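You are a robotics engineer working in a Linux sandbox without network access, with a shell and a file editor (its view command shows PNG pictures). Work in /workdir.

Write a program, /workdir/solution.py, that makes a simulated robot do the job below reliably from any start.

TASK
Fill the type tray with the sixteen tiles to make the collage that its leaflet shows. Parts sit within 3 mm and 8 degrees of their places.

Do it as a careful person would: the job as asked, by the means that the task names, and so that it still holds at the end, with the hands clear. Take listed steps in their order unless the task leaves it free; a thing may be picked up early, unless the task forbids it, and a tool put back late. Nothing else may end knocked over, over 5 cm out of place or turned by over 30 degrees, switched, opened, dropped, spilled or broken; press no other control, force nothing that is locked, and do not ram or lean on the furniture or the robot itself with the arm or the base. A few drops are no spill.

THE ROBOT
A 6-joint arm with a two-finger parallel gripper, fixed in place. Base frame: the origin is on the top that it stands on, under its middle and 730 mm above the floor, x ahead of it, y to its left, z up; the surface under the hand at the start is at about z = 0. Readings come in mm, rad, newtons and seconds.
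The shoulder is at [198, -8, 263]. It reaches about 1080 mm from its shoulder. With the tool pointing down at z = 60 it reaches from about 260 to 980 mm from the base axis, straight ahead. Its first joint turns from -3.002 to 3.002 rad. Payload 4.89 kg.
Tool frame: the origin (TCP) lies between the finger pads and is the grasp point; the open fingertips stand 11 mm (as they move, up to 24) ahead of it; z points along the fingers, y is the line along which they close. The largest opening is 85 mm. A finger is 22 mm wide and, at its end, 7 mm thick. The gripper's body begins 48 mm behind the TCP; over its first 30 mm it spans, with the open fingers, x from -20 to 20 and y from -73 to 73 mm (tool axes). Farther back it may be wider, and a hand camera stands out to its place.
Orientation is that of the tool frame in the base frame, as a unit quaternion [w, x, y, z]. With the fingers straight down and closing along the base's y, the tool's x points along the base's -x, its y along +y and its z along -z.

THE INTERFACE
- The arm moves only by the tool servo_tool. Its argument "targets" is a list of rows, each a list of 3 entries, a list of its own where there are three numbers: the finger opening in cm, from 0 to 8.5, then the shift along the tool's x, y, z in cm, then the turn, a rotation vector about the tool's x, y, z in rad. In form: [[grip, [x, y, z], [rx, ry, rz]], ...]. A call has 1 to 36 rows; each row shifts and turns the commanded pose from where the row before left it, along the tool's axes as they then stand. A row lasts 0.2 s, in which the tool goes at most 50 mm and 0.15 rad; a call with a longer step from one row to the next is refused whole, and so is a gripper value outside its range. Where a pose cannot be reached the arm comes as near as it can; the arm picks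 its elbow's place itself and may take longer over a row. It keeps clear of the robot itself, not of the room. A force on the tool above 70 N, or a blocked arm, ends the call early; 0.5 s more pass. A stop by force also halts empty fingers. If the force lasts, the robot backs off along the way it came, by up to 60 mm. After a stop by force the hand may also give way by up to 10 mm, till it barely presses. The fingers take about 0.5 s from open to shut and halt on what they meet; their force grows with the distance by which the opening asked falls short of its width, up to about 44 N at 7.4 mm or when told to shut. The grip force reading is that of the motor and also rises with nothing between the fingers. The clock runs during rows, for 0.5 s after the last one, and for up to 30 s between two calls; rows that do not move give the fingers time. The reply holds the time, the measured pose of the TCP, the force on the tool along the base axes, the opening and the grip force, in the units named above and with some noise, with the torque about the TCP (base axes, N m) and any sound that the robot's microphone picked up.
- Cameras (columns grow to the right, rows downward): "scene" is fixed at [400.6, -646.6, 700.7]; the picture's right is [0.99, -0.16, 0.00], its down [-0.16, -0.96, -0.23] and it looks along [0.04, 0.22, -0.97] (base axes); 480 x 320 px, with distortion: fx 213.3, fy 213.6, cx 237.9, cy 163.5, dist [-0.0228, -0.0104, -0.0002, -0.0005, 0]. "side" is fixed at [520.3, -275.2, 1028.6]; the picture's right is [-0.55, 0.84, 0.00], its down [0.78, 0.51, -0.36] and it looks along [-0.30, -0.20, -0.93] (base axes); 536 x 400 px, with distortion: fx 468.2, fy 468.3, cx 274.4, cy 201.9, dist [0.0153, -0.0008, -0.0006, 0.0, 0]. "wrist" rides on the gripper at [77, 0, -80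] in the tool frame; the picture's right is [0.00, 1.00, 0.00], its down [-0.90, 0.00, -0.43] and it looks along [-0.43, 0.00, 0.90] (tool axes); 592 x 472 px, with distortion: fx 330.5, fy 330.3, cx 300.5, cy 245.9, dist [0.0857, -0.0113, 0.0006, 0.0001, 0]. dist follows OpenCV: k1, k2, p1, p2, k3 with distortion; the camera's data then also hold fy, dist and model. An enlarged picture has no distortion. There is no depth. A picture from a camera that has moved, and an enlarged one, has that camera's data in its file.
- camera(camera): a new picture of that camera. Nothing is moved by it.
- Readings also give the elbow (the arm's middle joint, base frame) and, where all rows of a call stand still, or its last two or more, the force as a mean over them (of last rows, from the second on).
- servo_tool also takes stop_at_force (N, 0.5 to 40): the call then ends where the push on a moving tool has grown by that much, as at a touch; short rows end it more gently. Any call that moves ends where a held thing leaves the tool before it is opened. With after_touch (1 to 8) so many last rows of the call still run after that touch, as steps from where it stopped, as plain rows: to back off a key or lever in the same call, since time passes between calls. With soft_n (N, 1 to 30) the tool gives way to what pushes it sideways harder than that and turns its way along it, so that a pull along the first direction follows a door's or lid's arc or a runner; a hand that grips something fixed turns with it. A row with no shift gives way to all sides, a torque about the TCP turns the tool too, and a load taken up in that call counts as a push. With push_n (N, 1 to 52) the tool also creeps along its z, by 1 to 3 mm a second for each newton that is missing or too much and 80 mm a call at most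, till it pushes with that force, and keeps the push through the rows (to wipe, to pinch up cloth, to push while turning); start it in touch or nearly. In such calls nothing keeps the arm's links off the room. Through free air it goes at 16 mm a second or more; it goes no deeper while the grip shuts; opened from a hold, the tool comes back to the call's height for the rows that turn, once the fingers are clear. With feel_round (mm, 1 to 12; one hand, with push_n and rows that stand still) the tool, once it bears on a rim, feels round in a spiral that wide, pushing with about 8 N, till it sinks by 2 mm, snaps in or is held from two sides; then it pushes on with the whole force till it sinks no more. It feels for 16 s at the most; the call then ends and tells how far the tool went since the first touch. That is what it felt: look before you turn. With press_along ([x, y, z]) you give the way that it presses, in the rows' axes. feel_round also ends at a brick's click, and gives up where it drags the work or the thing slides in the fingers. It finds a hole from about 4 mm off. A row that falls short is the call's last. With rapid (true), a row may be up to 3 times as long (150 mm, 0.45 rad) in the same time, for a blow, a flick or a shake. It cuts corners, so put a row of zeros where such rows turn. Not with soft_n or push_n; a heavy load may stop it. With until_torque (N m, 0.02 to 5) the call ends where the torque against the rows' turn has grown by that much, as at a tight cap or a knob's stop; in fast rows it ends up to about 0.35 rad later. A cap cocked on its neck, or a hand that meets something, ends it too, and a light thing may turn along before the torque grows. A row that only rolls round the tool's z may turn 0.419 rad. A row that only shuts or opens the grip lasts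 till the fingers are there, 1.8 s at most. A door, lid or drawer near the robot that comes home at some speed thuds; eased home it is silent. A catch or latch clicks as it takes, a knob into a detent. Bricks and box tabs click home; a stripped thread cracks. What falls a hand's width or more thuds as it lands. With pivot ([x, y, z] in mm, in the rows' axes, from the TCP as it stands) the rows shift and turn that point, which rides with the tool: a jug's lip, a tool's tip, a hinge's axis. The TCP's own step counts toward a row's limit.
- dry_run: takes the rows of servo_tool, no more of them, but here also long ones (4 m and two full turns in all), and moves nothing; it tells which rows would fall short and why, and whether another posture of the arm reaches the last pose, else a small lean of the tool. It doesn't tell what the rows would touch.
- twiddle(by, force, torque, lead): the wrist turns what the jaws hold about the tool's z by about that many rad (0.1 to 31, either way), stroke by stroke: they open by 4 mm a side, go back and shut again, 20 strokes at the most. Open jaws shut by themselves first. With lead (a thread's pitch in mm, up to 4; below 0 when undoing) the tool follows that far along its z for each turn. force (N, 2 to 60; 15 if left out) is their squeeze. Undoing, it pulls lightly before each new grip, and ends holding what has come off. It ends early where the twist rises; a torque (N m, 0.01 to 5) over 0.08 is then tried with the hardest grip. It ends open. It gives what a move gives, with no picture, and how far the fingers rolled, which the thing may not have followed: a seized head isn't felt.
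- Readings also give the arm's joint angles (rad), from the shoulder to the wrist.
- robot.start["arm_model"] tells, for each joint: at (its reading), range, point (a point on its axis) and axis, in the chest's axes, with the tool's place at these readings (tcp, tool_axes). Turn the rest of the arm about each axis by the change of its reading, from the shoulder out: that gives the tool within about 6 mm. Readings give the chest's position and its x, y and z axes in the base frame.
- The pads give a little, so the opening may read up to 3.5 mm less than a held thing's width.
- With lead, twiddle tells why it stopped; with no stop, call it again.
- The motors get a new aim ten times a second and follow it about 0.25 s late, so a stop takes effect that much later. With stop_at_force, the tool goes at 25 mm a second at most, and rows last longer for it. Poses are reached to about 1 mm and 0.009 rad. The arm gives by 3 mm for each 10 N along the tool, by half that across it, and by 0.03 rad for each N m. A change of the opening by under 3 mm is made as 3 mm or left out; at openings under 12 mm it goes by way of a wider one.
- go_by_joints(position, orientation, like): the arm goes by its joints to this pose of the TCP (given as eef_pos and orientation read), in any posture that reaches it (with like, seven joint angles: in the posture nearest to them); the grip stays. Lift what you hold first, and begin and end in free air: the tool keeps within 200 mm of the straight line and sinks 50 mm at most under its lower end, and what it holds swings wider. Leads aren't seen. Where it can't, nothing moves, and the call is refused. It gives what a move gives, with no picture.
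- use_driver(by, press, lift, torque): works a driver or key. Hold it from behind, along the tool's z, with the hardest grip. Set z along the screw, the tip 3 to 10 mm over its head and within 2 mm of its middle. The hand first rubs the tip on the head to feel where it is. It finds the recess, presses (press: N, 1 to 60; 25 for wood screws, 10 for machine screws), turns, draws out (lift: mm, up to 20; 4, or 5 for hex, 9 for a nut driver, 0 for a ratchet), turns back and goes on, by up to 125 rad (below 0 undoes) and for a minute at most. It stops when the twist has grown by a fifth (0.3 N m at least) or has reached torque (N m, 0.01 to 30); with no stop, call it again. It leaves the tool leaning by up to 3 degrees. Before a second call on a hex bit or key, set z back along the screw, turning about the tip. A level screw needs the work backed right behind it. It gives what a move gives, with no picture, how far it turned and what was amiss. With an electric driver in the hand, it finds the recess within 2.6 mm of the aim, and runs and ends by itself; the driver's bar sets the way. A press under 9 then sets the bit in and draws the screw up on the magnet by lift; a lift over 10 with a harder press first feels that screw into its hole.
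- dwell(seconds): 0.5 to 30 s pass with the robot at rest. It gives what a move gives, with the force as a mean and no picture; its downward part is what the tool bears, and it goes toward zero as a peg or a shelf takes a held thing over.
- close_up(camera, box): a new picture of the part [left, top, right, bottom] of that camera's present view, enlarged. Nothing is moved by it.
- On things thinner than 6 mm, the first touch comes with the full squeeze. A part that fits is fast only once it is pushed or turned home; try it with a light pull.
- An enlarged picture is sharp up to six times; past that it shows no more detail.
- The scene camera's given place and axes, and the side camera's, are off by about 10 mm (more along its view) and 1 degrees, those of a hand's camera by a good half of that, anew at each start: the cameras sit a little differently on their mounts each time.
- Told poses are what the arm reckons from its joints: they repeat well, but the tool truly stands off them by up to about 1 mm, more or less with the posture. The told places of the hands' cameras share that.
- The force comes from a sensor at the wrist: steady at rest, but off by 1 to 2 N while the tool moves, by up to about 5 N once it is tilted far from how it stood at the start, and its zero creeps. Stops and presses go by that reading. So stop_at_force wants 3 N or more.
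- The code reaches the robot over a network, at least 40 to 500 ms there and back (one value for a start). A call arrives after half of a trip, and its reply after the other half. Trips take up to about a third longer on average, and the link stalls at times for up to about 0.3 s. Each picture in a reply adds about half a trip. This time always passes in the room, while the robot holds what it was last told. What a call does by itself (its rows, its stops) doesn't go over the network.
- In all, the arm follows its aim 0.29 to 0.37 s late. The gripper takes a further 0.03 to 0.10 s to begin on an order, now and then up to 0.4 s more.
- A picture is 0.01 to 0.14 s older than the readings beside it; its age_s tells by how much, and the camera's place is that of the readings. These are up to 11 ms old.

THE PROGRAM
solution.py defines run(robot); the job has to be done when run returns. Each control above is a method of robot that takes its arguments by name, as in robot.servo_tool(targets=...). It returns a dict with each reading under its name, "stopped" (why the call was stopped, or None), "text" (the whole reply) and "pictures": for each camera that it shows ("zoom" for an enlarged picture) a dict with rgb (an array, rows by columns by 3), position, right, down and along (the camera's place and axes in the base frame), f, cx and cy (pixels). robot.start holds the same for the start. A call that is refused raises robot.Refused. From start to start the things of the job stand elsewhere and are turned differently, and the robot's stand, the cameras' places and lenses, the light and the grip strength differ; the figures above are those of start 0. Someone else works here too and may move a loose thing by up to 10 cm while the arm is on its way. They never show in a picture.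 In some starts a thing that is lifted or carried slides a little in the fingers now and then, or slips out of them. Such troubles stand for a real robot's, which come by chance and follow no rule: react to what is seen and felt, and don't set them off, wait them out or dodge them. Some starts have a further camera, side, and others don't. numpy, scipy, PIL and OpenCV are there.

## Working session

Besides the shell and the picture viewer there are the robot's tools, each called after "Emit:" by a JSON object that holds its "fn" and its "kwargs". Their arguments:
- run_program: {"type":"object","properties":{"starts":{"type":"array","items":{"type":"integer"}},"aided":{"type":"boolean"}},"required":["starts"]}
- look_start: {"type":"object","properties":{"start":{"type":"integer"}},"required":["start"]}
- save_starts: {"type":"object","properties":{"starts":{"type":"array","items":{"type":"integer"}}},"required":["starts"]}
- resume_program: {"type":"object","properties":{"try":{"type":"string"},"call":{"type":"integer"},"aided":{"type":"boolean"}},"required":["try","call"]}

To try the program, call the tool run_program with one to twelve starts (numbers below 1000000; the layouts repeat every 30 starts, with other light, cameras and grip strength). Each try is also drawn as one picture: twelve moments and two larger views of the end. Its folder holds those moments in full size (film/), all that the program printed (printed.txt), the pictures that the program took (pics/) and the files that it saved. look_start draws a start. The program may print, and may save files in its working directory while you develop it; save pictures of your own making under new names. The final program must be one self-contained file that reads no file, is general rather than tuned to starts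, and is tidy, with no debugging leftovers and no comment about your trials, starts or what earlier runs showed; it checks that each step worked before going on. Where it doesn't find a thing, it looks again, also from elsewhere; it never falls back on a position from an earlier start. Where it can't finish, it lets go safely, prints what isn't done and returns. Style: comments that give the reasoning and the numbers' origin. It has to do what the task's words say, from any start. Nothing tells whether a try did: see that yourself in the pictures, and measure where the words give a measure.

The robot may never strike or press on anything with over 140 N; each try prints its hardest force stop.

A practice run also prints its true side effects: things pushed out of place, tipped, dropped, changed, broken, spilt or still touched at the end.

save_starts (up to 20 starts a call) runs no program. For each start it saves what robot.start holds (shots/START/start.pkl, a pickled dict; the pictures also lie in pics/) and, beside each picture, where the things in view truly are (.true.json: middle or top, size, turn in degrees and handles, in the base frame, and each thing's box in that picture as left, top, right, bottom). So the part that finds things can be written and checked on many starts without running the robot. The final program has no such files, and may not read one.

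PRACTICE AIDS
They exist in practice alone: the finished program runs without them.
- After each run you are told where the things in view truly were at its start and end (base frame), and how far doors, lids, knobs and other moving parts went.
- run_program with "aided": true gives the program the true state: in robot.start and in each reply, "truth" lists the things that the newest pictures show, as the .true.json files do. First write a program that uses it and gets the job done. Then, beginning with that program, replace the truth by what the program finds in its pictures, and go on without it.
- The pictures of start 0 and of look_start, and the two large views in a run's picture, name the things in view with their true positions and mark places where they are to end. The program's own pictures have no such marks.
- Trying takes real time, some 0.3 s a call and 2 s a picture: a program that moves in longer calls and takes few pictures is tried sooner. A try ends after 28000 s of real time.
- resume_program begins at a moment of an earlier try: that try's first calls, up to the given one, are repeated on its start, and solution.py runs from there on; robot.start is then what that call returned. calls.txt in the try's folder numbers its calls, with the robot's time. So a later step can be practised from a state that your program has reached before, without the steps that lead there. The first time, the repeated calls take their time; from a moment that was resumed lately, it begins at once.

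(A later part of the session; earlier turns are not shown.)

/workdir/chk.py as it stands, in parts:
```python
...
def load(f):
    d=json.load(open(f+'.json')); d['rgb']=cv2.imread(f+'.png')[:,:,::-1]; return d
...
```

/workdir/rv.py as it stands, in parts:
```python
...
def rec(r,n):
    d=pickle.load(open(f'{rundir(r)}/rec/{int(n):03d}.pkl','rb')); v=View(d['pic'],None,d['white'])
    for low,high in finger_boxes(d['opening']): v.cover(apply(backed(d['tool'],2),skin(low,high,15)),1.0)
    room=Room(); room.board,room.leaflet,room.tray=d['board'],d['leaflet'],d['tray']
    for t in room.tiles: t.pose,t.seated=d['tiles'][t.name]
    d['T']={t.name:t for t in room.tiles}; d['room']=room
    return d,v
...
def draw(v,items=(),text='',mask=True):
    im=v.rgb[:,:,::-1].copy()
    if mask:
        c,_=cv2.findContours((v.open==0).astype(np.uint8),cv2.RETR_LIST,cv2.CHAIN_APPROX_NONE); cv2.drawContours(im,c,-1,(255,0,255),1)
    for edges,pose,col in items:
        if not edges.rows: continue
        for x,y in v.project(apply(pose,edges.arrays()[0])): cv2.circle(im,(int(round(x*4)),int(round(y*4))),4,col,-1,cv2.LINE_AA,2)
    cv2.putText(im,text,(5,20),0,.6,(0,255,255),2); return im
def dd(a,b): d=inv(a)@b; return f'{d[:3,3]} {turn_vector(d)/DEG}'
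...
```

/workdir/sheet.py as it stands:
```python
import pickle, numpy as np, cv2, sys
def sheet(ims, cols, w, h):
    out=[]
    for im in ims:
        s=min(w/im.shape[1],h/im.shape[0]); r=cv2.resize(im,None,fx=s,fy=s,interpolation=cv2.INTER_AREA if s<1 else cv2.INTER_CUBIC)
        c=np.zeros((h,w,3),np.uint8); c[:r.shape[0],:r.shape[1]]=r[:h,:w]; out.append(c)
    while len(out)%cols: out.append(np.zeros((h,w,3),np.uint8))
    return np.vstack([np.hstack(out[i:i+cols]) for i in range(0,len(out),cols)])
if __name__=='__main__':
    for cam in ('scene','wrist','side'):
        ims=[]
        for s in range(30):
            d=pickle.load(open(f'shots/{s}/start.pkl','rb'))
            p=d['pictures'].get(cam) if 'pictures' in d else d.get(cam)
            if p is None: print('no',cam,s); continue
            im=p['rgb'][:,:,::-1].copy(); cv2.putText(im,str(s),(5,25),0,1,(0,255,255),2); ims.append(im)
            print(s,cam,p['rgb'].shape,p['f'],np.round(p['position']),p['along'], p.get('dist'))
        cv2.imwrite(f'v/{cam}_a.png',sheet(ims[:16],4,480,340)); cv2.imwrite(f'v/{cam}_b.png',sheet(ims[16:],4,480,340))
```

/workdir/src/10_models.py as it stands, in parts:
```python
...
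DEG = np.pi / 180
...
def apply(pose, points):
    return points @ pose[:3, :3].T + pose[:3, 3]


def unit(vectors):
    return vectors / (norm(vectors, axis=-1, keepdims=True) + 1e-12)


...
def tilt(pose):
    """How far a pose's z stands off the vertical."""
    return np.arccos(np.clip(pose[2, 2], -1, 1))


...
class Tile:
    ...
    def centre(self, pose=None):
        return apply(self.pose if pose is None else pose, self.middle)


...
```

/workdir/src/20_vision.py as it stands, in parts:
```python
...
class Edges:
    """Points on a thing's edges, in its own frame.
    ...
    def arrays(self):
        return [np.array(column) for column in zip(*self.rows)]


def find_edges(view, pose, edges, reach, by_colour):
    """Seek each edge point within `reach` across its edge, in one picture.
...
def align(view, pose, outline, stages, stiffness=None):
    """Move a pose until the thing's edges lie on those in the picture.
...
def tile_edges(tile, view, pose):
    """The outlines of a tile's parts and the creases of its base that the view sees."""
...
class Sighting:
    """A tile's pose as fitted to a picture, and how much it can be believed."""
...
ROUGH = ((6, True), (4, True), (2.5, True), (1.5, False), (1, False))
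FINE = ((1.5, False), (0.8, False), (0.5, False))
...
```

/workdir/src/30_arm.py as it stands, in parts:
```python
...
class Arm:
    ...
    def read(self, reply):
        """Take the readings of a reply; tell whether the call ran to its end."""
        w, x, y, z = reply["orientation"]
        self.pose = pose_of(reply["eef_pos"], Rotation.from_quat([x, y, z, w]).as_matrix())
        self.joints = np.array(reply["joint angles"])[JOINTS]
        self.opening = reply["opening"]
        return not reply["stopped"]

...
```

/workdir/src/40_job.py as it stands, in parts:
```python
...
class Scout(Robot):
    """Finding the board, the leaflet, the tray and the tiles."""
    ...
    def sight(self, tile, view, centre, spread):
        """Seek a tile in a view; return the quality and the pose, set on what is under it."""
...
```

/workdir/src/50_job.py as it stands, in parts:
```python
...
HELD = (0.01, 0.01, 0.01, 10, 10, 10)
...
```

```bash
cd /workdir; cat > t_look.py <<'E'
# t_look.py RUN 'tile' n... : refit the tile in these views
from rv import *
r,name=sys.argv[1:3]; ims=[]
for n in sys.argv[3:]:
    d,v=rec(r,n); t=d['T'][name]; J=Scout.__new__(Scout); J.room=d['room']
    q,p=J.sight(t,v,d['point'] if d['point'] is not None else t.centre(),35); s=Sighting(t,v,p,FINE[2:],[1e4]*3+[1e8]*3)
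    ims.append(draw(v,[(tile_edges(t,v,p),p,(0,255,0))],f'{n} {q:.2f} t{tilt(p)/DEG:.0f} s{s.support:.2f} b{s.base:.2f} t{s.top:.2f} x{s.spill:.2f}')); print(n,p[:3,3],p[:3,2])
cv2.imwrite('/workdir/v/a.png',sheet(ims,min(3,len(ims)),592,476))
E
python t_look.py 12_8 'cream die' 48 53 58; awk '/== cream die/{f=1} f' runs/012_start8/log.txt | grep -c "route NO";  awk '/== cream die/{f=1} f' runs/012_start8/log.txt | grep -c "reaches NO"
```

```text
48 [ 492.24 -220.95   14.03] [ 0.91 -0.36 -0.2 ]
53 [ 492.59 -220.49   13.76] [ 0.94 -0.33 -0.11]
58 [ 492.57 -224.86   24.73] [ 0.93 -0.37 -0.07]
0
1
```

View /workdir/v/a.png

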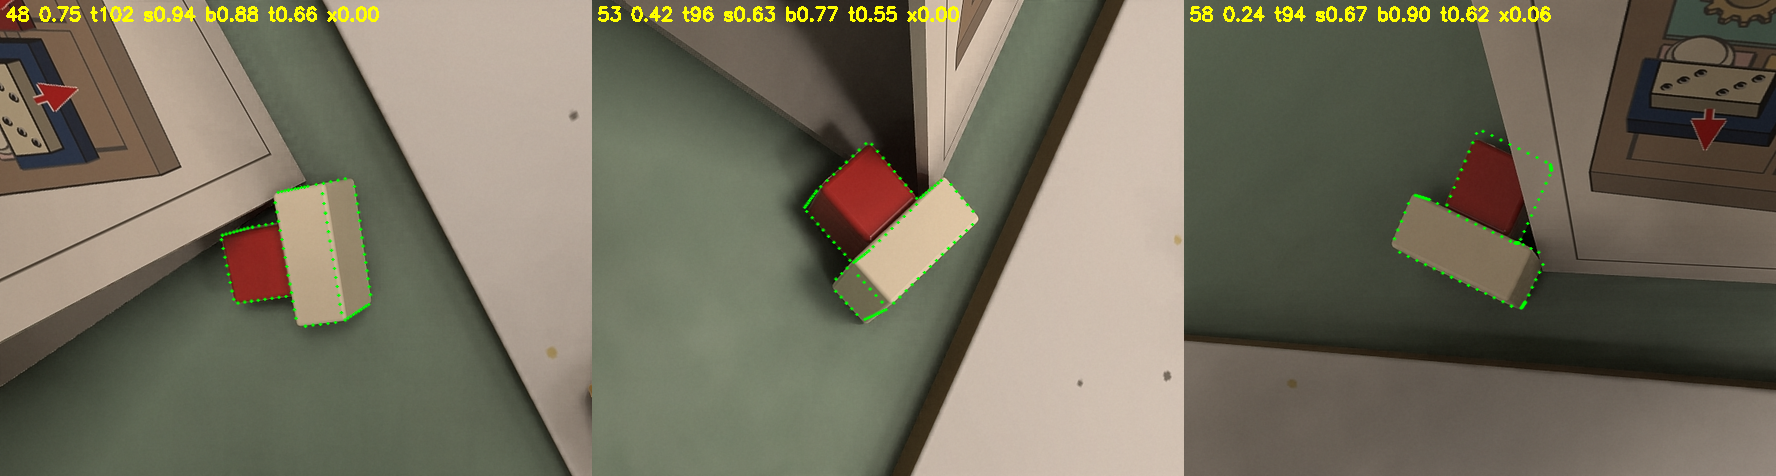

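```bash
cd /workdir; cat > summ.py <<'E'
import sys,glob,re,numpy as np
for d in sorted(sum((glob.glob(f'/workdir/runs/{int(a.split("_")[0]):03d}_start'+(a.split('_')[1] if '_' in a else '*')) for a in sys.argv[1:]),[])):
    L=open(d+'/log.txt').read().split('\n'); out=[]; cur=''; Q={'first':{},'sight':[],'load':[],'sits':[],'tray':[]}; no=0; firm=0; star=[]
    for l in L:
        w=l.split()
        if len(w)<2: continue
        if w[0]=='==': cur=w[1]+' '+w[2]; continue
        if 'NO' in w:
            no+=1
            if w[1]=='look_from': out.append('look NO '+''.join(w[3:]))
            continue
        if w[1]=='sight':
            q=float(w[6]); n=w[3]+' '+w[4]
            if '(first)' in l: Q['first'][n]=max(q,Q['first'].get(n,0))
            else:
                Q['sight'].append((q,n,w[2]))
        elif w[1]=='measure_load':
            Q['load'].append((float(re.search(r'q([\d.]+)',l)[1]),cur,w[2]))
            v=np.array(re.findall(r'-?\d+\.\d*',l.split(' d ')[1]),float)
            if abs(v[:3]).max()>3 or abs(v[3:6]).max()>5 or 'False' in l: out.append(f'{w[0]} {cur} slid {w[2]} {w[3]} {v.round(0)}')
        elif w[1]=='sits':
            Q['sits'].append((float(re.search(r' q([\d.]+)',l)[1]),w[3]+' '+w[4],w[2]))
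            if 'False' in l: out.append(l[:110])
            m=re.search(r'\[([\d.]+), ([\d., ]+)\]',l)
            if m: star.append(round(float(m[1])-max(map(float,m[2].split(','))),2))
        elif w[1]=='track_tray':
            Q['tray'].append((float(w[-1]),'',w[2]))
            if 'False' in l: out.append(l[:90])
        elif w[1]=='lower_in':
            firm+=float(w[4])<7
            if 'False' in l: out.append(cur+' '+l[:90])
        elif w[1]=='approach':
            if 'None' in l: out.append(f'{w[0]} {cur} None')
            elif 'base 00' not in l or abs(int(w[7]))>30: out.append(' '.join(w[:1]+w[2:]))
        elif w[0]=='!!' or w[0]=='stopped:' or w[1] in('set_down','find_tile') or 'False' in l or 'Error' in l or (w[1]=='survey' and '[]' not in l): out.append(l[:100].strip())
    f=lambda a:' '.join(f'{q:.2f}{n and "("+n+")"}{k}' for q,n,k in sorted(a)[:1])
    print('##',d.split('/')[-1],'no',no,'firm',firm,'| first',f([(q,n,'') for n,q in Q['first'].items()]),'| sight',f([s for s in Q['sight'] if s[0]>.3]),'| load',f(Q['load']),'| sits',f(Q['sits']),'| tray',f(Q['tray']),'| ways',min(star,default=None))
    if out: print('    '+' ; '.join(out[:40]))
E
python summ.py 12_0 12_1 12_2 12_5 12_20
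```

```text
## 012_start0 no 0 firm 6 | first 0.50(cream die) | sight 0.57(blue thimble)#22 | load 0.49(black finial)#54 | sits 0.24(red thimble)#92 | tray 0.65#69 | ways 0.07
    289 teal nut slid #40 True [ 0. -1.  0. -6. -1. -1.] ; 318 cream die slid #44 True [-0. -0. -0. -1.  6. -0.] ; 379 black finial ang 90 pitch -40 base 00 spare 20 lean 40 ; black finial 403 lower_in False first 0.7 [-2.61  0.29  7.17] [0.12 0.12 0.19] F [ 0.2  1.7 -0.6] ; black finial 416 lower_in False first 0.6 [-0.35 -0.06  6.36] [-0.02 -0.21 -0.14] F [-0.2 -0.9 -1.8] ; 420 black finial slid #56 True [  5.  -0.   0.  -0. -12.  -1.] ; 620 red thimble slid #82 True [-1. -0. -1. -1.  6. -0.] ; 677 sits #92 red thimble False q0.24(s0.28 b0.86 t0.57 x0.00) [0.08 0.17 0.  ] [-0.  
## 012_start1 no 0 firm 3 | first 0.57(cream die) | sight 0.64(black finial)#57 | load 0.59(black star)#20 | sits 0.40(black star)#101 | tray 0.62#97 | ways 0.05
    !! take: Upset the tile is not where it was ; stopped: stopped in row 8: the held thing left the tool; the commanded pose is now the measured o ; 225 find_tile teal cog [596.9 -388.5 12.0 y24.0 t0.0] ; teal cog 245 lower_in False first 0.0 [-0.36 -0.25 10.  ] [-0.17  0.11  0.04] F [-0.6  1.3  0.6] ; 357 black finial slid #59 True [-1.  0. -1.  0.  6.  1.] ; 411 pink knob slid #69 True [-0.  0. -1. -0. -0.  7.] ; 471 yellow knob slid #79 True [-0.  0. -1.  0.  6.  0.] ; stopped: stopped in row 4: the held thing left the tool; the commanded pose is now the measured o ; 501 find_tile cream cog [720.4 -433.4 12.0 y85.9 t0.0] ; 556 set_down red thimble [434.7 138.0 12.2 y-59.8 t0.1] ; 582 red thimble slid #94 True [-1. -0. -1. -1.  6. -1.]
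## 012_start2 no 0 firm 7 | first 0.50(green reel) | sight 0.51(green reel)#54 | load 0.37(cream die)#44 | sits 0.35(cream cork)#109 | tray 0.44#27 | ways 0.07
    339 green reel None ; 352 green reel ang 0 pitch -90 base 10 spare 20 lean 14 ; 389 set_down green reel [196.2 -686.0 29.1 y-149.7 t95.0] ; 392 verify green reel False ; 402 verify green reel False ; 405 verify green reel False ; 414 find_tile green reel [194.4 -682.8 31.2 y-149.5 t106.2] ; 414 green reel None ; 421 green reel ang 0 pitch -50 base 10 spare 20 lean 56 ; 448 set_down green reel [190.5 -676.2 15.9 y-150.1 t12.3] ; 514 black finial ang 90 pitch -40 base 00 spare 20 lean 40 ; pink bobbin 643 lower_in False first -1.0 [-0.26 -0.03  9.83] [-0.18  0.01  0.18] F [-0.5  0.1 -0.4] ; cream cog 723 lower_in False first -0.5 [-1.17  0.31  7.78] [ 0.03 -0.04  0.17] F [-1.1  2.  -0.4] ; 728 cream cog slid #91 True [  3.  -0.   1.  -0. -10.  -0.] ; 769 red thimble slid #97 True [-1.  0. -0.  1.  6.  1.] ; 814 blue domino slid #103 True [ 0. -1. -1. -7.  0.  0.]
## 012_start20 no 0 firm 4 | first 0.60(yellow knob) | sight 0.36(red thimble)#92 | load 0.57(yellow knob)#85 | sits 0.31(red thimble)#109 | tray 0.51#25 | ways 0.1
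    blue thimble 142 lower_in False first 1.8 [-1.06  0.39  7.28] [-0.25  0.01 -0.02] F [ 0.2 -0.6  1. ] ; 146 blue thimble slid #26 True [ 2. -0.  0.  0. -9.  0.] ; blue thimble 156 lower_in False first -0.2 [-1.76  0.25  8.59] [-0.22  0.22  0.03] F [0.3 1.6 0.8] ; 160 blue thimble slid #30 True [ 2. -0. -0. -0. -6. -1.] ; stopped: stopped in row 5: the held thing left the tool; the commanded pose is now the measured o ; 196 find_tile red domino [334.9 -817.4 12.0 y148.4 t0.0] ; 378 black finial None ; 385 black finial ang 180 pitch 170 base 10 spare 20 lean 58 ; 410 set_down black finial [202.4 -682.0 32.9 y120.0 t95.0] ; 414 black finial None ; 424 black finial ang 0 pitch -60 base 11 spare 20 lean 53 ; 449 set_down black finial [212.9 -675.7 13.4 y119.8 t12.0] ; 600 yellow knob slid #85 True [-1.  0. -1.  0.  5.  0.] ; stopped: stopped in row 10: the held thing left the tool; the commanded pose is now the measured ; 668 find_tile red thimble [500.9 -744.6 19.6 y-112.7 t90.6] ; 668 red thimble None ; 683 red thimble ang 0 pitch -40 base 11 spare 20 lean 51 ; 708 set_down red thimble [410.8 -208.2 17.7 y-60.0 t12.3] ; 740 red thimble slid #99 True [-0. -0. -1. -1.  6. -1.]
## 012_start5 no 0 firm 4 | first 0.57(black star) | sight 0.63(green reel)#53 | load 0.58(black star)#21 | sits 0.36(red thimble)#98 | tray 0.68#50 | ways 0.07
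    98 take False ; 148 blue thimble slid #25 True [-1. -0. -1. -0.  6. -0.] ; 275 teal nut slid #41 True [-0. -2.  0. -7.  1.  2.] ; teal nut 285 lower_in False first 2.5 [ 0.36 -2.65  4.06] [-0.19 -0.17 -0.15] F [-0.3 -1.1  0.1] ; 289 teal nut slid #45 True [-0.  6.  1. 12.  0. -0.] ; 348 green reel slid #55 True [-2.  0. -0.  0.  6. -0.] ; 359 black finial None ; 375 black finial ang 0 pitch 50 base 10 spare 20 lean 50 ; 400 set_down black finial [150.5 -688.4 10.3 y60.1 t0.2] ; 425 black finial slid #62 True [ 0.  0. -1.  1.  6.  0.] ; yellow knob 563 lower_in False first 1.0 [0.78 0.43 8.93] [ 0.13 -0.14  0.32] F [0.1 0.8 1.1] ; 622 red thimble slid #88 True [-1. -0. -1. -2.  6. -1.]
```

```bash
cd /workdir; cat > t_bias.py <<'E'
import sys,glob,re,numpy as np
np.set_printoptions(precision=2,suppress=True)
num=lambda s:np.array(re.findall(r'-?\d+\.\d*(?:e-?\d+)?',s),float)
rows=[]
for d in sorted(sum((glob.glob(f'/workdir/runs/{int(a):03d}_start*') for a in sys.argv[1:]),[])):
    bel=None
    for l in open(d+'/log.txt'):
        w=l.split()
        if len(w)<3: continue
        if w[1]=='approach' and w[2]!='None': name,ang,pitch=w[2]+' '+w[3],int(w[5]),int(w[7]); fails=0
        if w[1]=='measure_load': dm=num(l.split(' d ')[1])
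        if w[1]=='lower_in':
            if w[2]=='True': bel=num(l.split('first')[1])
            else: fails+=1
        if w[1]=='sits' and bel is not None:
            s=num(l.split(')')[1])[:2]; e=s-bel[1:3]; a=np.radians(ang-90); R=np.array([[-np.cos(a),-np.sin(a)],[-np.sin(a),np.cos(a)]])
            rows.append((d.split('_')[-1],name,ang,pitch,*(R@e),*(R@s),*(R@bel[1:3]),bel[3],bel[0],fails,*(R@dm[:2]),dm[2],*(R@dm[3:5]))); bel=None
A=np.array([r[4:] for r in rows])
def show(k,m): print(f'{k:14s}',m.sum(),'err',A[m,:2].mean(0),A[m,:2].std(0),'sits',A[m,2:4].mean(0),'z',A[m,6].mean().round(2),'firm',(A[m,7]<7).sum(),'fails',A[m,8].sum(),'d',A[m,9:].mean(0))
show('all',np.ones(len(A),bool))
for c in (0,1,3):
    for k in sorted({r[c] for r in rows}): show(str(k),np.array([r[c]==k for r in rows]))
E
python t_bias.py 12
```

```text
all            86 err [ 0.24 -0.05] [0.46 0.22] sits [ 0.14 -0.09] z 0.19 firm 16 fails 10.0 d [ 0.09 -0.06 -0.33  0.1   0.9 ]
start0         16 err [0.05 0.01] [0.4  0.33] sits [ 0.09 -0.08] z 0.37 firm 4 fails 2.0 d [ 0.13  0.03 -0.4  -0.03  1.41]
start1         16 err [ 0.25 -0.15] [0.37 0.14] sits [ 0.14 -0.2 ] z 0.16 firm 2 fails 1.0 d [-0.08 -0.01 -0.47  0.2   0.79]
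start2         16 err [ 0.14 -0.06] [0.52 0.21] sits [ 0.13 -0.  ] z 0.4 firm 5 fails 2.0 d [ 0.25 -0.24 -0.13  0.4   0.89]
start20        16 err [ 0.48 -0.02] [0.44 0.14] sits [ 0.24 -0.12] z 0.0 firm 2 fails 2.0 d [-0.01 -0.03 -0.38 -0.14  0.55]
start5         16 err [ 0.19 -0.05] [0.41 0.19] sits [ 0.06 -0.08] z 0.06 firm 2 fails 2.0 d [ 0.15 -0.01 -0.46 -0.01  1.09]
start8         6 err [ 0.4  -0.04] [0.48 0.18] sits [ 0.24 -0.06] z 0.12 firm 1 fails 1.0 d [ 0.13 -0.14  0.25  0.3   0.19]
black finial   5 err [0.22 0.05] [0.91 0.22] sits [0.09 0.09] z 0.4 firm 2 fails 2.0 d [ 0.26 -0.03 -0.54 -0.18  2.6 ]
black star     6 err [0.63 0.04] [0.34 0.07] sits [ 0.35 -0.13] z -0.01 firm 1 fails 0.0 d [ 0.05 -0.11 -0.71 -0.03  1.53]
blue domino    5 err [0.2  0.09] [0.08 0.33] sits [ 0.   -0.07] z 0.59 firm 2 fails 0.0 d [ 0.12  0.08 -0.48 -0.22  1.26]
blue thimble   6 err [ 0.45 -0.02] [0.33 0.2 ] sits [ 0.27 -0.06] z 0.32 firm 1 fails 2.0 d [ 0.25 -0.18 -0.42  0.47  1.19]
cream cog      5 err [-0.18 -0.03] [0.18 0.12] sits [-0.1   0.03] z 0.29 firm 1 fails 1.0 d [-0.04  0.01  0.03 -0.07 -0.28]
cream cork     6 err [ 0.23 -0.12] [0.25 0.19] sits [ 0.23 -0.12] z -0.31 firm 1 fails 0.0 d [ 0.05  0.04 -0.16 -0.21 -0.32]
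cream die      5 err [ 0.22 -0.09] [0.46 0.19] sits [ 0.09 -0.24] z 0.11 firm 1 fails 0.0 d [ 0.02 -0.05 -0.33  0.17  1.86]
green reel     5 err [-0.19 -0.08] [0.27 0.23] sits [-0.07 -0.22] z 0.01 firm 1 fails 0.0 d [ 0.25 -0.01 -0.13  0.06  0.72]
pink bobbin    5 err [ 0.08 -0.2 ] [0.2  0.16] sits [-0.08 -0.  ] z 0.47 firm 0 fails 1.0 d [-0.06 -0.03  0.36  0.26 -0.96]
pink knob      5 err [ 0.38 -0.14] [0.25 0.15] sits [ 0.21 -0.01] z -0.13 firm 1 fails 0.0 d [-0.03  0.02 -0.7   0.1   0.73]
red domino     6 err [ 0.36 -0.1 ] [0.42 0.14] sits [ 0.27 -0.14] z 0.44 firm 3 fails 0.0 d [ 0.13  0.01 -0.92  0.11  1.75]
red thimble    5 err [ 0.61 -0.27] [0.53 0.26] sits [ 0.37 -0.37] z 0.87 firm 1 fails 0.0 d [ 0.36 -0.08 -0.29  0.31  1.98]
teal cog       6 err [ 0.14 -0.05] [0.25 0.15] sits [ 0.1  -0.02] z -0.3 firm 0 fails 1.0 d [ 0.15 -0.01  0.08  0.06 -0.14]
teal nut       6 err [-0.12  0.11] [0.51 0.15] sits [ 0.04 -0.19] z 0.07 firm 0 fails 2.0 d [ 0.02 -0.07 -0.23  0.12  0.49]
yellow bobbin  5 err [ 0.27 -0.1 ] [0.15 0.21] sits [ 0.11 -0.11] z 0.23 firm 0 fails 0.0 d [-0.25 -0.54 -0.03  0.85 -0.14]
yellow knob    5 err [0.42 0.06] [0.34 0.2 ] sits [0.27 0.09] z 0.21 firm 1 fails 1.0 d [ 0.15 -0.01 -0.66 -0.2   2.24]
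-40            2 err [-0.67 -0.05] [0.53 0.23] sits [-0.22  0.14] z 0.5 firm 2 fails 2.0 d [ 0.79 -0.08 -0.01  0.17  2.03]
-30            3 err [0.14 0.09] [0.5  0.32] sits [ 0.14 -0.11] z 0.26 firm 0 fails 2.0 d [ 0.02 -0.16 -0.23  0.61  0.43]
-20            7 err [-0.13 -0.03] [0.52 0.19] sits [ 0.06 -0.03] z 0.68 firm 2 fails 0.0 d [ 0.38 -0.12 -0.78  0.21  2.5 ]
-10            9 err [ 0.19 -0.08] [0.21 0.2 ] sits [ 0.14 -0.15] z 0.06 firm 1 fails 0.0 d [ 0.03  0.    0.04 -0.03 -0.28]
0              58 err [ 0.32 -0.07] [0.42 0.19] sits [ 0.17 -0.12] z 0.09 firm 8 fails 6.0 d [ 0.03 -0.01 -0.35 -0.    0.83]
10             2 err [0.74 0.31] [0.55 0.4 ] sits [0.51 0.17] z 1.03 firm 2 fails 0.0 d [ 0.45 -0.15 -0.21  0.38  2.1 ]
20             5 err [ 0.09 -0.08] [0.23 0.19] sits [-0.08 -0.02] z 0.43 firm 1 fails 0.0 d [ 0.06 -0.56 -0.28  0.89  0.79]
```

```bash
cd /workdir; cat > t_load.py <<'E'
from rv import *
ims=[]
for a in sys.argv[1:]:
    r,n=a.split(':'); d,v=rec(r,n); t=d['T'][d['load']]; E=d['tool']@d['held']; P=d['tool']@rec(r,int(n)+1)[0]['held']
    s=Sighting(t,v,E,ROUGH[1:]+FINE[1:],(.01,.01,.01,1e5,1e5,10)); s0=Sighting(t,v,P,FINE[2:],HELD)
    im=draw(v,[(tile_edges(t,v,P),P,(0,255,0)),(tile_edges(t,v,s.pose),s.pose,(0,0,255))],f'{a} {t.name} free {s0.support:.2f} stiff {s.support:.2f}',mask=False); ims.append(im); print(a,dd(E,P),dd(E,s.pose))
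cv2.imwrite('v/a.png',sheet(ims,3,592,476))
E
python t_load.py 12_0:82 12_0:44 12_0:40 12_5:55 12_5:25 12_0:52
```

```text
12_0:82 [-0.96 -0.15 -0.97] [-1.    6.   -0.33] [-0.19  0.03 -0.79] [-0.    0.    0.31]
12_0:44 [-0.46 -0.15 -0.16] [-0.83  5.66 -0.34] [ 0.35 -0.   -0.4 ] [-0.   -0.    0.02]
12_0:40 [ 0.03 -1.31  0.07] [-6.1  -0.54 -0.84] [-0.05  0.79 -0.33] [ 0.  -0.  -0.2]
12_5:55 [-1.73  0.01 -0.47] [ 0.1   5.55 -0.04] [-0.63 -0.04 -0.07] [-0.   -0.    0.02]
12_5:25 [-1.42 -0.07 -0.6 ] [-0.4   5.62 -0.15] [-0.85  0.04 -0.2 ] [ 0.   -0.    0.02]
12_0:52 [-2.28  0.16 -0.04] [ 0.04  2.84 -0.29] [ 0.66  0.12 -0.08] [0.   0.   0.21]
```

View /workdir/v/a.png

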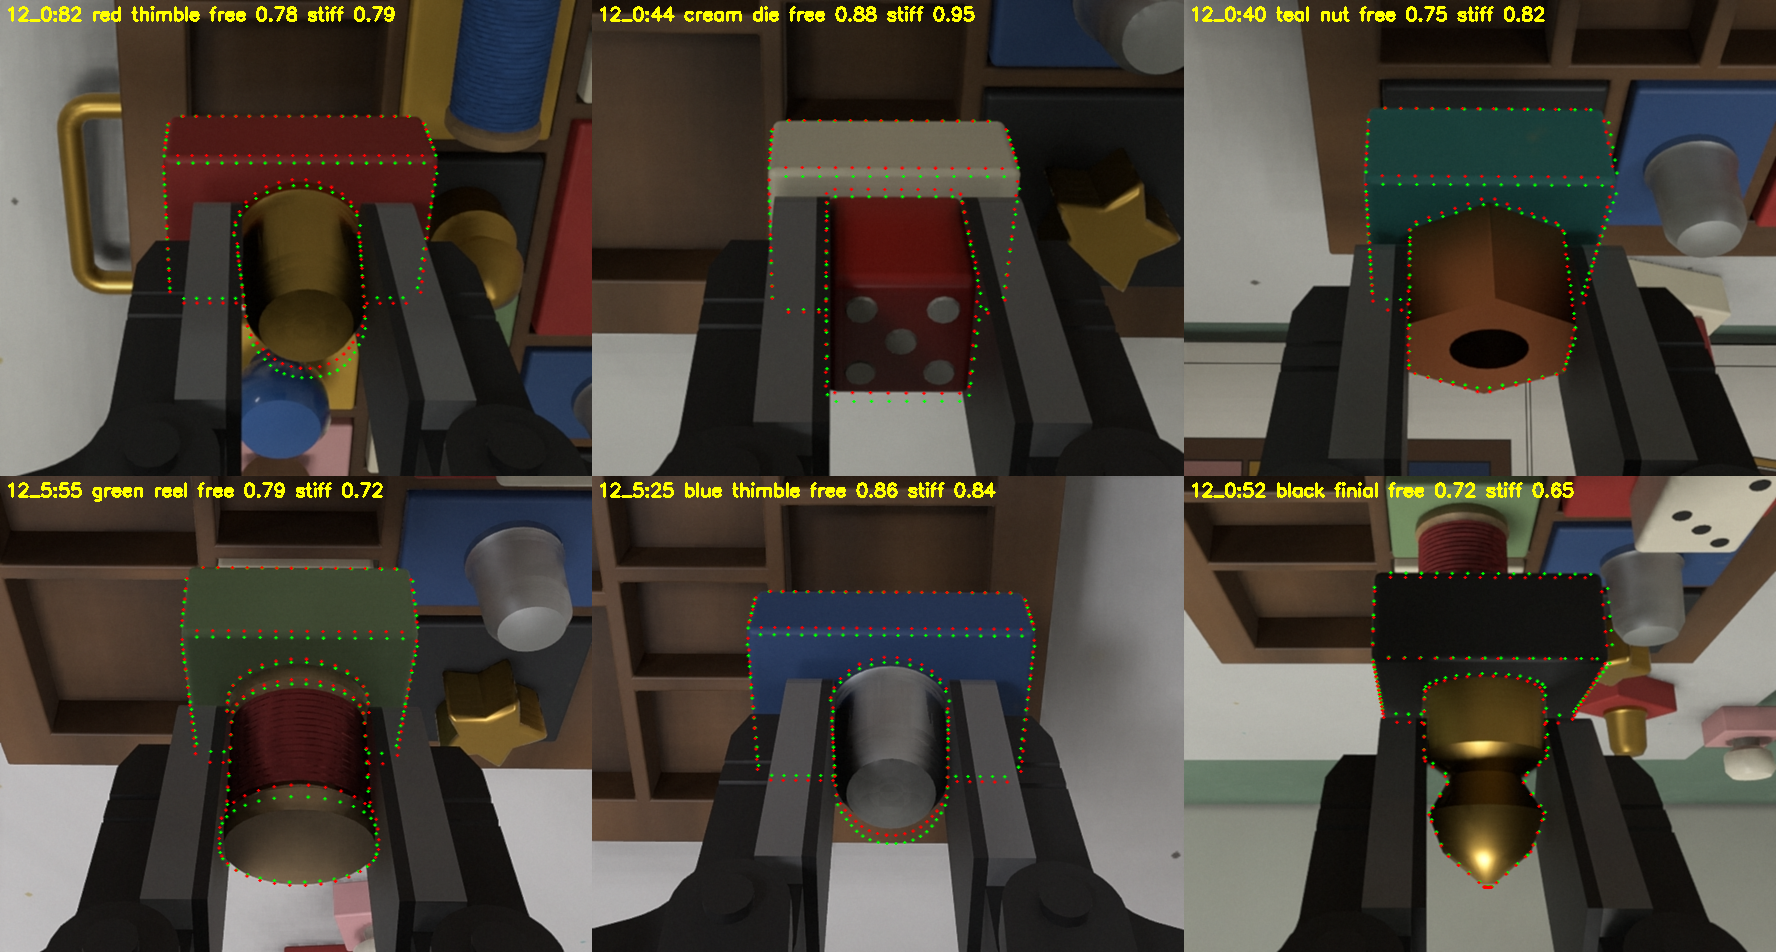

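```bash
cd /workdir; cat > t_cache.py <<'E'
# collect first held views, take views of upright tiles and seated views
from rv import *
import re
out=[]
for a in sys.argv[1:]:
  for dname in sorted(glob.glob(f'runs/{int(a):03d}_start*')):
    r=f"{a}_{dname.split('start')[-1]}"; prev=None
    for n in range(1,600):
        if not os.path.exists(f'{dname}/rec/{n+1:03d}.pkl'): break
        d=pickle.load(open(f'{dname}/rec/{n:03d}.pkl','rb'))
        if d['who'] in('take','measure_load','confirm'):
            nx=pickle.load(open(f'{dname}/rec/{n+1:03d}.pkl','rb')); name=d['load'] or d['cur']
            if d['who']=='measure_load' and prev=='take': out.append((r,n,'held',name,d['tool']@d['held'],d['tool']@nx['held']))
            if d['who']=='take' and nx['load']==name and tilt(nx['tiles'][name][0])<1e-3: out.append((r,n,'take',name,nx['tiles'][name][0],None))
            prev=d['who']
pickle.dump(out,open('v/cache.pkl','wb')); print(len(out))
E
python t_cache.py 12
cat > t_res.py <<'E'
from rv import *
import collections
C=pickle.load(open('v/cache.pkl','rb')); S=collections.defaultdict(list); O=collections.defaultdict(list)
def resid(v,P,e,reach=1.2):
    pts,along,outw,cols,w=e.arrays(); p,nrm,ww,found=find_edges(v,P,e,reach,False)
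    m=-((p-v.eye)*nrm).sum(1)*np.sign((nrm*(outw@P[:3,:3].T)).sum(1)); ok=found&(ww>0)
    return pts[ok],along[ok],outw[ok],cols[ok],m[ok]
for r,n,kind,name,E,P0 in C:
    d,v=rec(r,n); t=d['T'][name]
    def outl(v,P):
        e=Edges(); e.rows=[x for x in tile_edges(t,v,P).rows if x[3]==t.colour and x[4]>.31]; return e
    P,_=align(v,E,outl,ROUGH[2:]+FINE[1:],(.01,.01,.01,1e6,1e6,10))
    dz=(inv(E)@P)[2,3]; S[kind,'dz',name].append(dz)
    for p,a,o,c,m in zip(*resid(v,P,tile_edges(t,v,P))):
        eye=unit(apply(inv(P),v.eye)*(1,1,0))
        if c is None: S[kind,'crease','vert' if abs(a[2])>.5 else 'near' if o@eye>.4 else 'other'].append(m); S[kind,'creasec',t.colour].append(m)
        elif p[2]<12.01 and c==t.colour: S[kind,'outline','vert' if abs(a[2])>.5 else ('top' if p[2]>6 else 'bottom')+('side' if abs(a@eye)>.6 else 'end')].append(m)
        else: O[name.split()[1],int(p[2]//3*3),'up' if o[2]>.4 else 'dn' if o[2]<-.4 else 'side'].append(m)
for k in sorted(S): print(*k,len(S[k]),np.percentile(S[k],[15,50,85]),end=' | ' if k[1] in('dz','creasec') else '\n')
last=None
for k in sorted(O):
    if len(O[k])>25:
        if k[0]!=last: print('\n',k[0],end=': '); last=k[0]
        print(f'{k[1]}{k[2]} {np.median(O[k]):+.1f}',end='  ')
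E
python t_res.py
```

```text
176
held crease near 1362 [-0.37  0.04  0.16]
held crease other 11 [-1.23 -0.37 -0.14]
held crease vert 5 [0.06 0.13 0.51]
held creasec black 156 [-0.98 -0.43  0.45] | held creasec blue 159 [-1.03 -0.35  0.11] | held creasec cream 270 [-0.01  0.06  0.12] | held creasec green 83 [0.02 0.11 0.29] | held creasec pink 152 [0.   0.06 0.12] | held creasec red 213 [-0.46 -0.01  0.25] | held creasec teal 188 [-0.04  0.05  0.89] | held creasec yellow 157 [-0.01  0.04  0.08] | held dz black finial 8 [-1.21 -0.42  0.36] | held dz black star 6 [-0.84 -0.37 -0.07] | held dz blue domino 5 [-0.76  0.29  0.55] | held dz blue thimble 6 [-1.62 -0.55  0.39] | held dz cream cog 5 [-0.26  0.05  0.58] | held dz cream cork 6 [-0.37 -0.13  0.25] | held dz cream die 5 [-0.47 -0.28  0.05] | held dz green reel 8 [-0.39  0.15  0.58] | held dz pink bobbin 5 [-0.01  0.39  0.49] | held dz pink knob 5 [-1.08 -0.74 -0.15] | held dz red domino 6 [-1.2  -0.27  0.3 ] | held dz red thimble 7 [-1.48 -1.04 -0.61] | held dz teal cog 6 [-0.52  0.27  0.43] | held dz teal nut 6 [-0.65 -0.11  0.39] | held dz yellow bobbin 5 [-0.17  0.01  0.56] | held dz yellow knob 6 [-1.05 -0.74 -0.5 ] | held outline bottomend 1624 [-0.02  0.    0.03]
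held outline bottomside 39 [-0.05 -0.01  0.02]
held outline topend 166 [-0.02  0.01  0.1 ]
held outline topside 1019 [-0.02  0.01  0.08]
held outline vert 845 [-0.24 -0.12 -0.01]
take crease near 1147 [-0.48  0.01  0.21]
take creasec black 180 [-0.56 -0.01  0.35] | take creasec blue 109 [-0.62 -0.38  0.24] | take creasec cream 223 [-0.07  0.06  0.17] | take creasec green 54 [-0.54 -0.26  0.11] | take creasec pink 132 [-0.08  0.06  0.18] | take creasec red 170 [-0.54 -0.39  0.22] | take creasec teal 152 [-0.42  0.03  0.13] | take creasec yellow 127 [-0.24  0.01  0.07] | take dz black finial 6 [-0.65 -0.47 -0.27] | take dz black star 6 [-0.7  -0.42 -0.07] | take dz blue domino 5 [-0.18 -0.06  0.02] | take dz blue thimble 4 [-0.27  0.12  0.41] | take dz cream cog 4 [0.23 0.43 0.61] | take dz cream cork 5 [0.04 0.2  0.71] | take dz cream die 5 [-0.52 -0.44  0.08] | take dz green reel 5 [0.11 0.44 0.52] | take dz pink bobbin 5 [-1.02 -0.47  0.06] | take dz pink knob 4 [-0.06  0.09  0.38] | take dz red domino 5 [-0.84 -0.3   0.12] | take dz red thimble 5 [-0.57 -0.31 -0.12] | take dz teal cog 6 [-0.36 -0.05  0.15] | take dz teal nut 6 [-0.31 -0.01  0.25] | take dz yellow bobbin 5 [-0.28 -0.25 -0.07] | take dz yellow knob 5 [-0.19 -0.17  0.07] | take outline bottomend 1300 [-0.02  0.01  0.06]
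take outline topend 856 [-0.02  0.01  0.07]
take outline topside 2679 [-0.05 -0.    0.04]
take outline vert 728 [-0.24 -0.17 -0.06]

 bobbin: 12dn +0.1  12side +0.1  15dn +0.0  15side +0.0  18side +0.0  21side +0.0  24side -0.3  24up -0.4  27side -0.3  27up -0.4  30up -0.6  
 cog: 12dn +0.2  12side +0.4  15side +0.7  27up -0.4  
 cork: 12dn -0.2  12side -0.0  30side -0.1  30up -0.4  
 die: 12dn -0.9  12side -0.6  27side +0.0  27up -0.2  
 domino: 12dn -0.6  12side -0.2  15side -0.0  18side -0.0  21side +0.0  24side +0.1  24up -0.5  
 finial: 12dn -0.4  12side +0.0  18side +0.2  27side +0.1  30side +0.1  33up +0.1  36up +0.2  39up -0.3  
 knob: 12dn -0.8  18dn -0.0  18side -0.1  21side +0.0  24side +0.0  27side +0.0  27up -0.1  30up -0.4  
 nut: 12dn -0.5  12side -0.2  27side -0.0  27up -0.1  
 reel: 12dn -0.6  12side -0.6  15dn -0.8  15side -0.3  18side +0.1  30dn -0.2  30side -0.0  33side -0.1  33up -0.3  
 star: 12dn -0.6  12side -0.3  18side +0.0  24side -0.1  27side -0.1  27up -0.4  
 thimble: 12dn -0.7  12side -0.5  15side +0.3  21side -0.1  27side +0.0  30side -0.2  30up -0.7  33up -0.7  
```

```bash
cd /workdir; sed -i 's/^C=pickle.load/EDGE_RADIUS=float(sys.argv[1])\nC=pickle.load/; s/^for k in sorted(S): .*/for kind in ("held","take"):\n    print(kind,"dz",{k[2]:round(float(np.median(S[k])),1) for k in sorted(S) if k[:2]==(kind,"dz")}.values(),{k[2]:round(float(np.median(S[k])),2) for k in sorted(S) if k[:2]==(kind,"outline")})/' t_res.py; sed -i "s/if k\[0\]!=last: print('\\\\n',k\[0\],end=': ')/if k[0]!=last: print(' |',k[0],end=': ')/; s/if len(O\[k\])>25:/if len(O[k])>25 and k[2]!='side':/" t_res.py; (python t_res.py 0.8; echo) > /tmp/a & (python t_res.py 1.1; echo) > /tmp/b; wait; cat /tmp/a /tmp/b
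```

```text
held dz dict_values([-0.4, -0.4, 0.3, -0.6, 0.1, -0.1, -0.3, 0.1, 0.4, -0.7, -0.3, -1.0, 0.3, -0.1, 0.0, -0.7]) {'bottomend': 0.0, 'bottomside': -0.01, 'topend': 0.01, 'topside': 0.01, 'vert': -0.12}
take dz dict_values([-0.5, -0.4, -0.1, 0.1, 0.4, 0.2, -0.4, 0.4, -0.5, 0.1, -0.3, -0.3, -0.1, -0.0, -0.2, -0.2]) {'bottomend': 0.01, 'topend': 0.01, 'topside': -0.0, 'vert': -0.17}
 | bobbin: 12dn +0.1  15dn +0.0  24up -0.4  27up -0.4  30up -0.6   | cog: 12dn +0.2  27up -0.4   | cork: 12dn -0.2  30up -0.4   | die: 12dn -0.9  27up -0.2   | domino: 12dn -0.6  24up -0.5   | finial: 12dn -0.4  33up +0.1  36up +0.2  39up -0.3   | knob: 12dn -0.8  18dn -0.0  27up -0.1  30up -0.4   | nut: 12dn -0.5  27up -0.1   | reel: 12dn -0.6  15dn -0.8  30dn -0.2  33up -0.3   | star: 12dn -0.6  27up -0.4   | thimble: 12dn -0.7  30up -0.7  33up -0.7  
held dz dict_values([-0.4, -0.4, 0.3, -0.6, 0.1, -0.1, -0.3, 0.1, 0.4, -0.7, -0.3, -1.0, 0.3, -0.1, 0.0, -0.7]) {'bottomend': 0.0, 'bottomside': -0.01, 'topend': 0.01, 'topside': 0.01, 'vert': -0.12}
take dz dict_values([-0.5, -0.4, -0.1, 0.1, 0.4, 0.2, -0.4, 0.4, -0.5, 0.1, -0.3, -0.3, -0.1, -0.0, -0.2, -0.2]) {'bottomend': 0.01, 'topend': 0.01, 'topside': -0.0, 'vert': -0.17}
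 | bobbin: 12dn +0.1  15dn +0.0  24up -0.4  27up -0.4  30up -0.6   | cog: 12dn +0.2  27up -0.4   | cork: 12dn -0.2  30up -0.4   | die: 12dn -0.9  27up -0.2   | domino: 12dn -0.6  24up -0.5   | finial: 12dn -0.4  33up +0.1  36up +0.2  39up -0.3   | knob: 12dn -0.8  18dn -0.0  27up -0.1  30up -0.4   | nut: 12dn -0.5  27up -0.1   | reel: 12dn -0.6  15dn -0.8  30dn -0.2  33up -0.3   | star: 12dn -0.6  27up -0.4   | thimble: 12dn -0.7  30up -0.7  33up -0.7  
```

```bash
cd /workdir; sed -i 's/^EDGE_RADIUS=/import rv; rv.EDGE_RADIUS=/' t_res.py; (python t_res.py 0.8; echo) > /tmp/a & (python t_res.py 1.1; echo) > /tmp/b; wait; cat /tmp/a /tmp/b
```

```text
held dz dict_values([-0.2, 0.0, 0.6, 0.1, 0.4, 0.2, 0.0, 0.4, 0.8, -0.4, 0.1, -1.1, 0.6, 0.4, 0.4, -0.4]) {'bottomend': 0.0, 'bottomside': -0.0, 'topend': 0.03, 'topside': 0.01, 'vert': -0.11}
take dz dict_values([-0.1, 0.2, 0.4, 0.5, 1.1, 0.7, -0.1, 0.8, -0.4, 0.6, -0.1, -0.1, 0.7, 0.4, 0.1, 0.3]) {'bottomend': 0.02, 'topend': 0.07, 'topside': -0.01, 'vert': -0.13}
 | bobbin: 12dn +0.0  15dn -0.0  27up -0.4  30up -0.5   | cog: 12dn +0.2  27up -0.4   | cork: 12dn -0.3  30up -0.4   | die: 12dn -1.0  27up -0.2   | domino: 12dn -0.7  24up -0.5   | finial: 12dn -0.4  33up +0.1  36up +0.1  39up -0.4   | knob: 12dn -0.9  18dn -0.1  27up -0.1  30up -0.5   | nut: 12dn -0.6  27up -0.2   | reel: 12dn -0.7  15dn -0.8  30dn -0.2  33up -0.2   | star: 12dn -0.6  27up -0.5   | thimble: 12dn -0.6  30up -0.7  33up -0.7  
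held dz dict_values([-0.3, 0.1, 0.9, 0.1, 0.6, 0.5, 0.2, 0.6, 1.0, 0.0, 0.4, -0.2, 0.8, 0.7, 0.6, -0.1]) {'bottomend': 0.0, 'bottomside': -0.0, 'topend': 0.03, 'topside': 0.02, 'vert': -0.11}
take dz dict_values([0.1, 0.4, 0.7, 0.7, 1.3, 0.8, 0.1, 1.0, -0.2, 0.9, 0.2, 0.1, 1.1, 0.6, 0.4, 0.5]) {'bottomend': 0.01, 'topend': 0.11, 'topside': 0.0, 'vert': -0.1}
 | bobbin: 12dn -0.1  15dn -0.1  27up -0.4  30up -0.5   | cog: 12dn +0.2  27up -0.4   | cork: 12dn -0.4  30up -0.4   | die: 12dn -1.1  27up -0.1   | domino: 12dn -0.7  24up -0.6   | finial: 12dn -0.5  33up +0.1  36up -0.1  39up -0.5   | knob: 12dn -1.0  18dn -0.2  27up -0.1  30up -0.5   | nut: 12dn -0.7  27up -0.1   | reel: 12dn -0.8  15dn -0.8  30dn -0.3  33up -0.3   | star: 12dn -0.7  27up -0.5   | thimble: 12dn -0.7  30up -0.7  33up -0.7  
```

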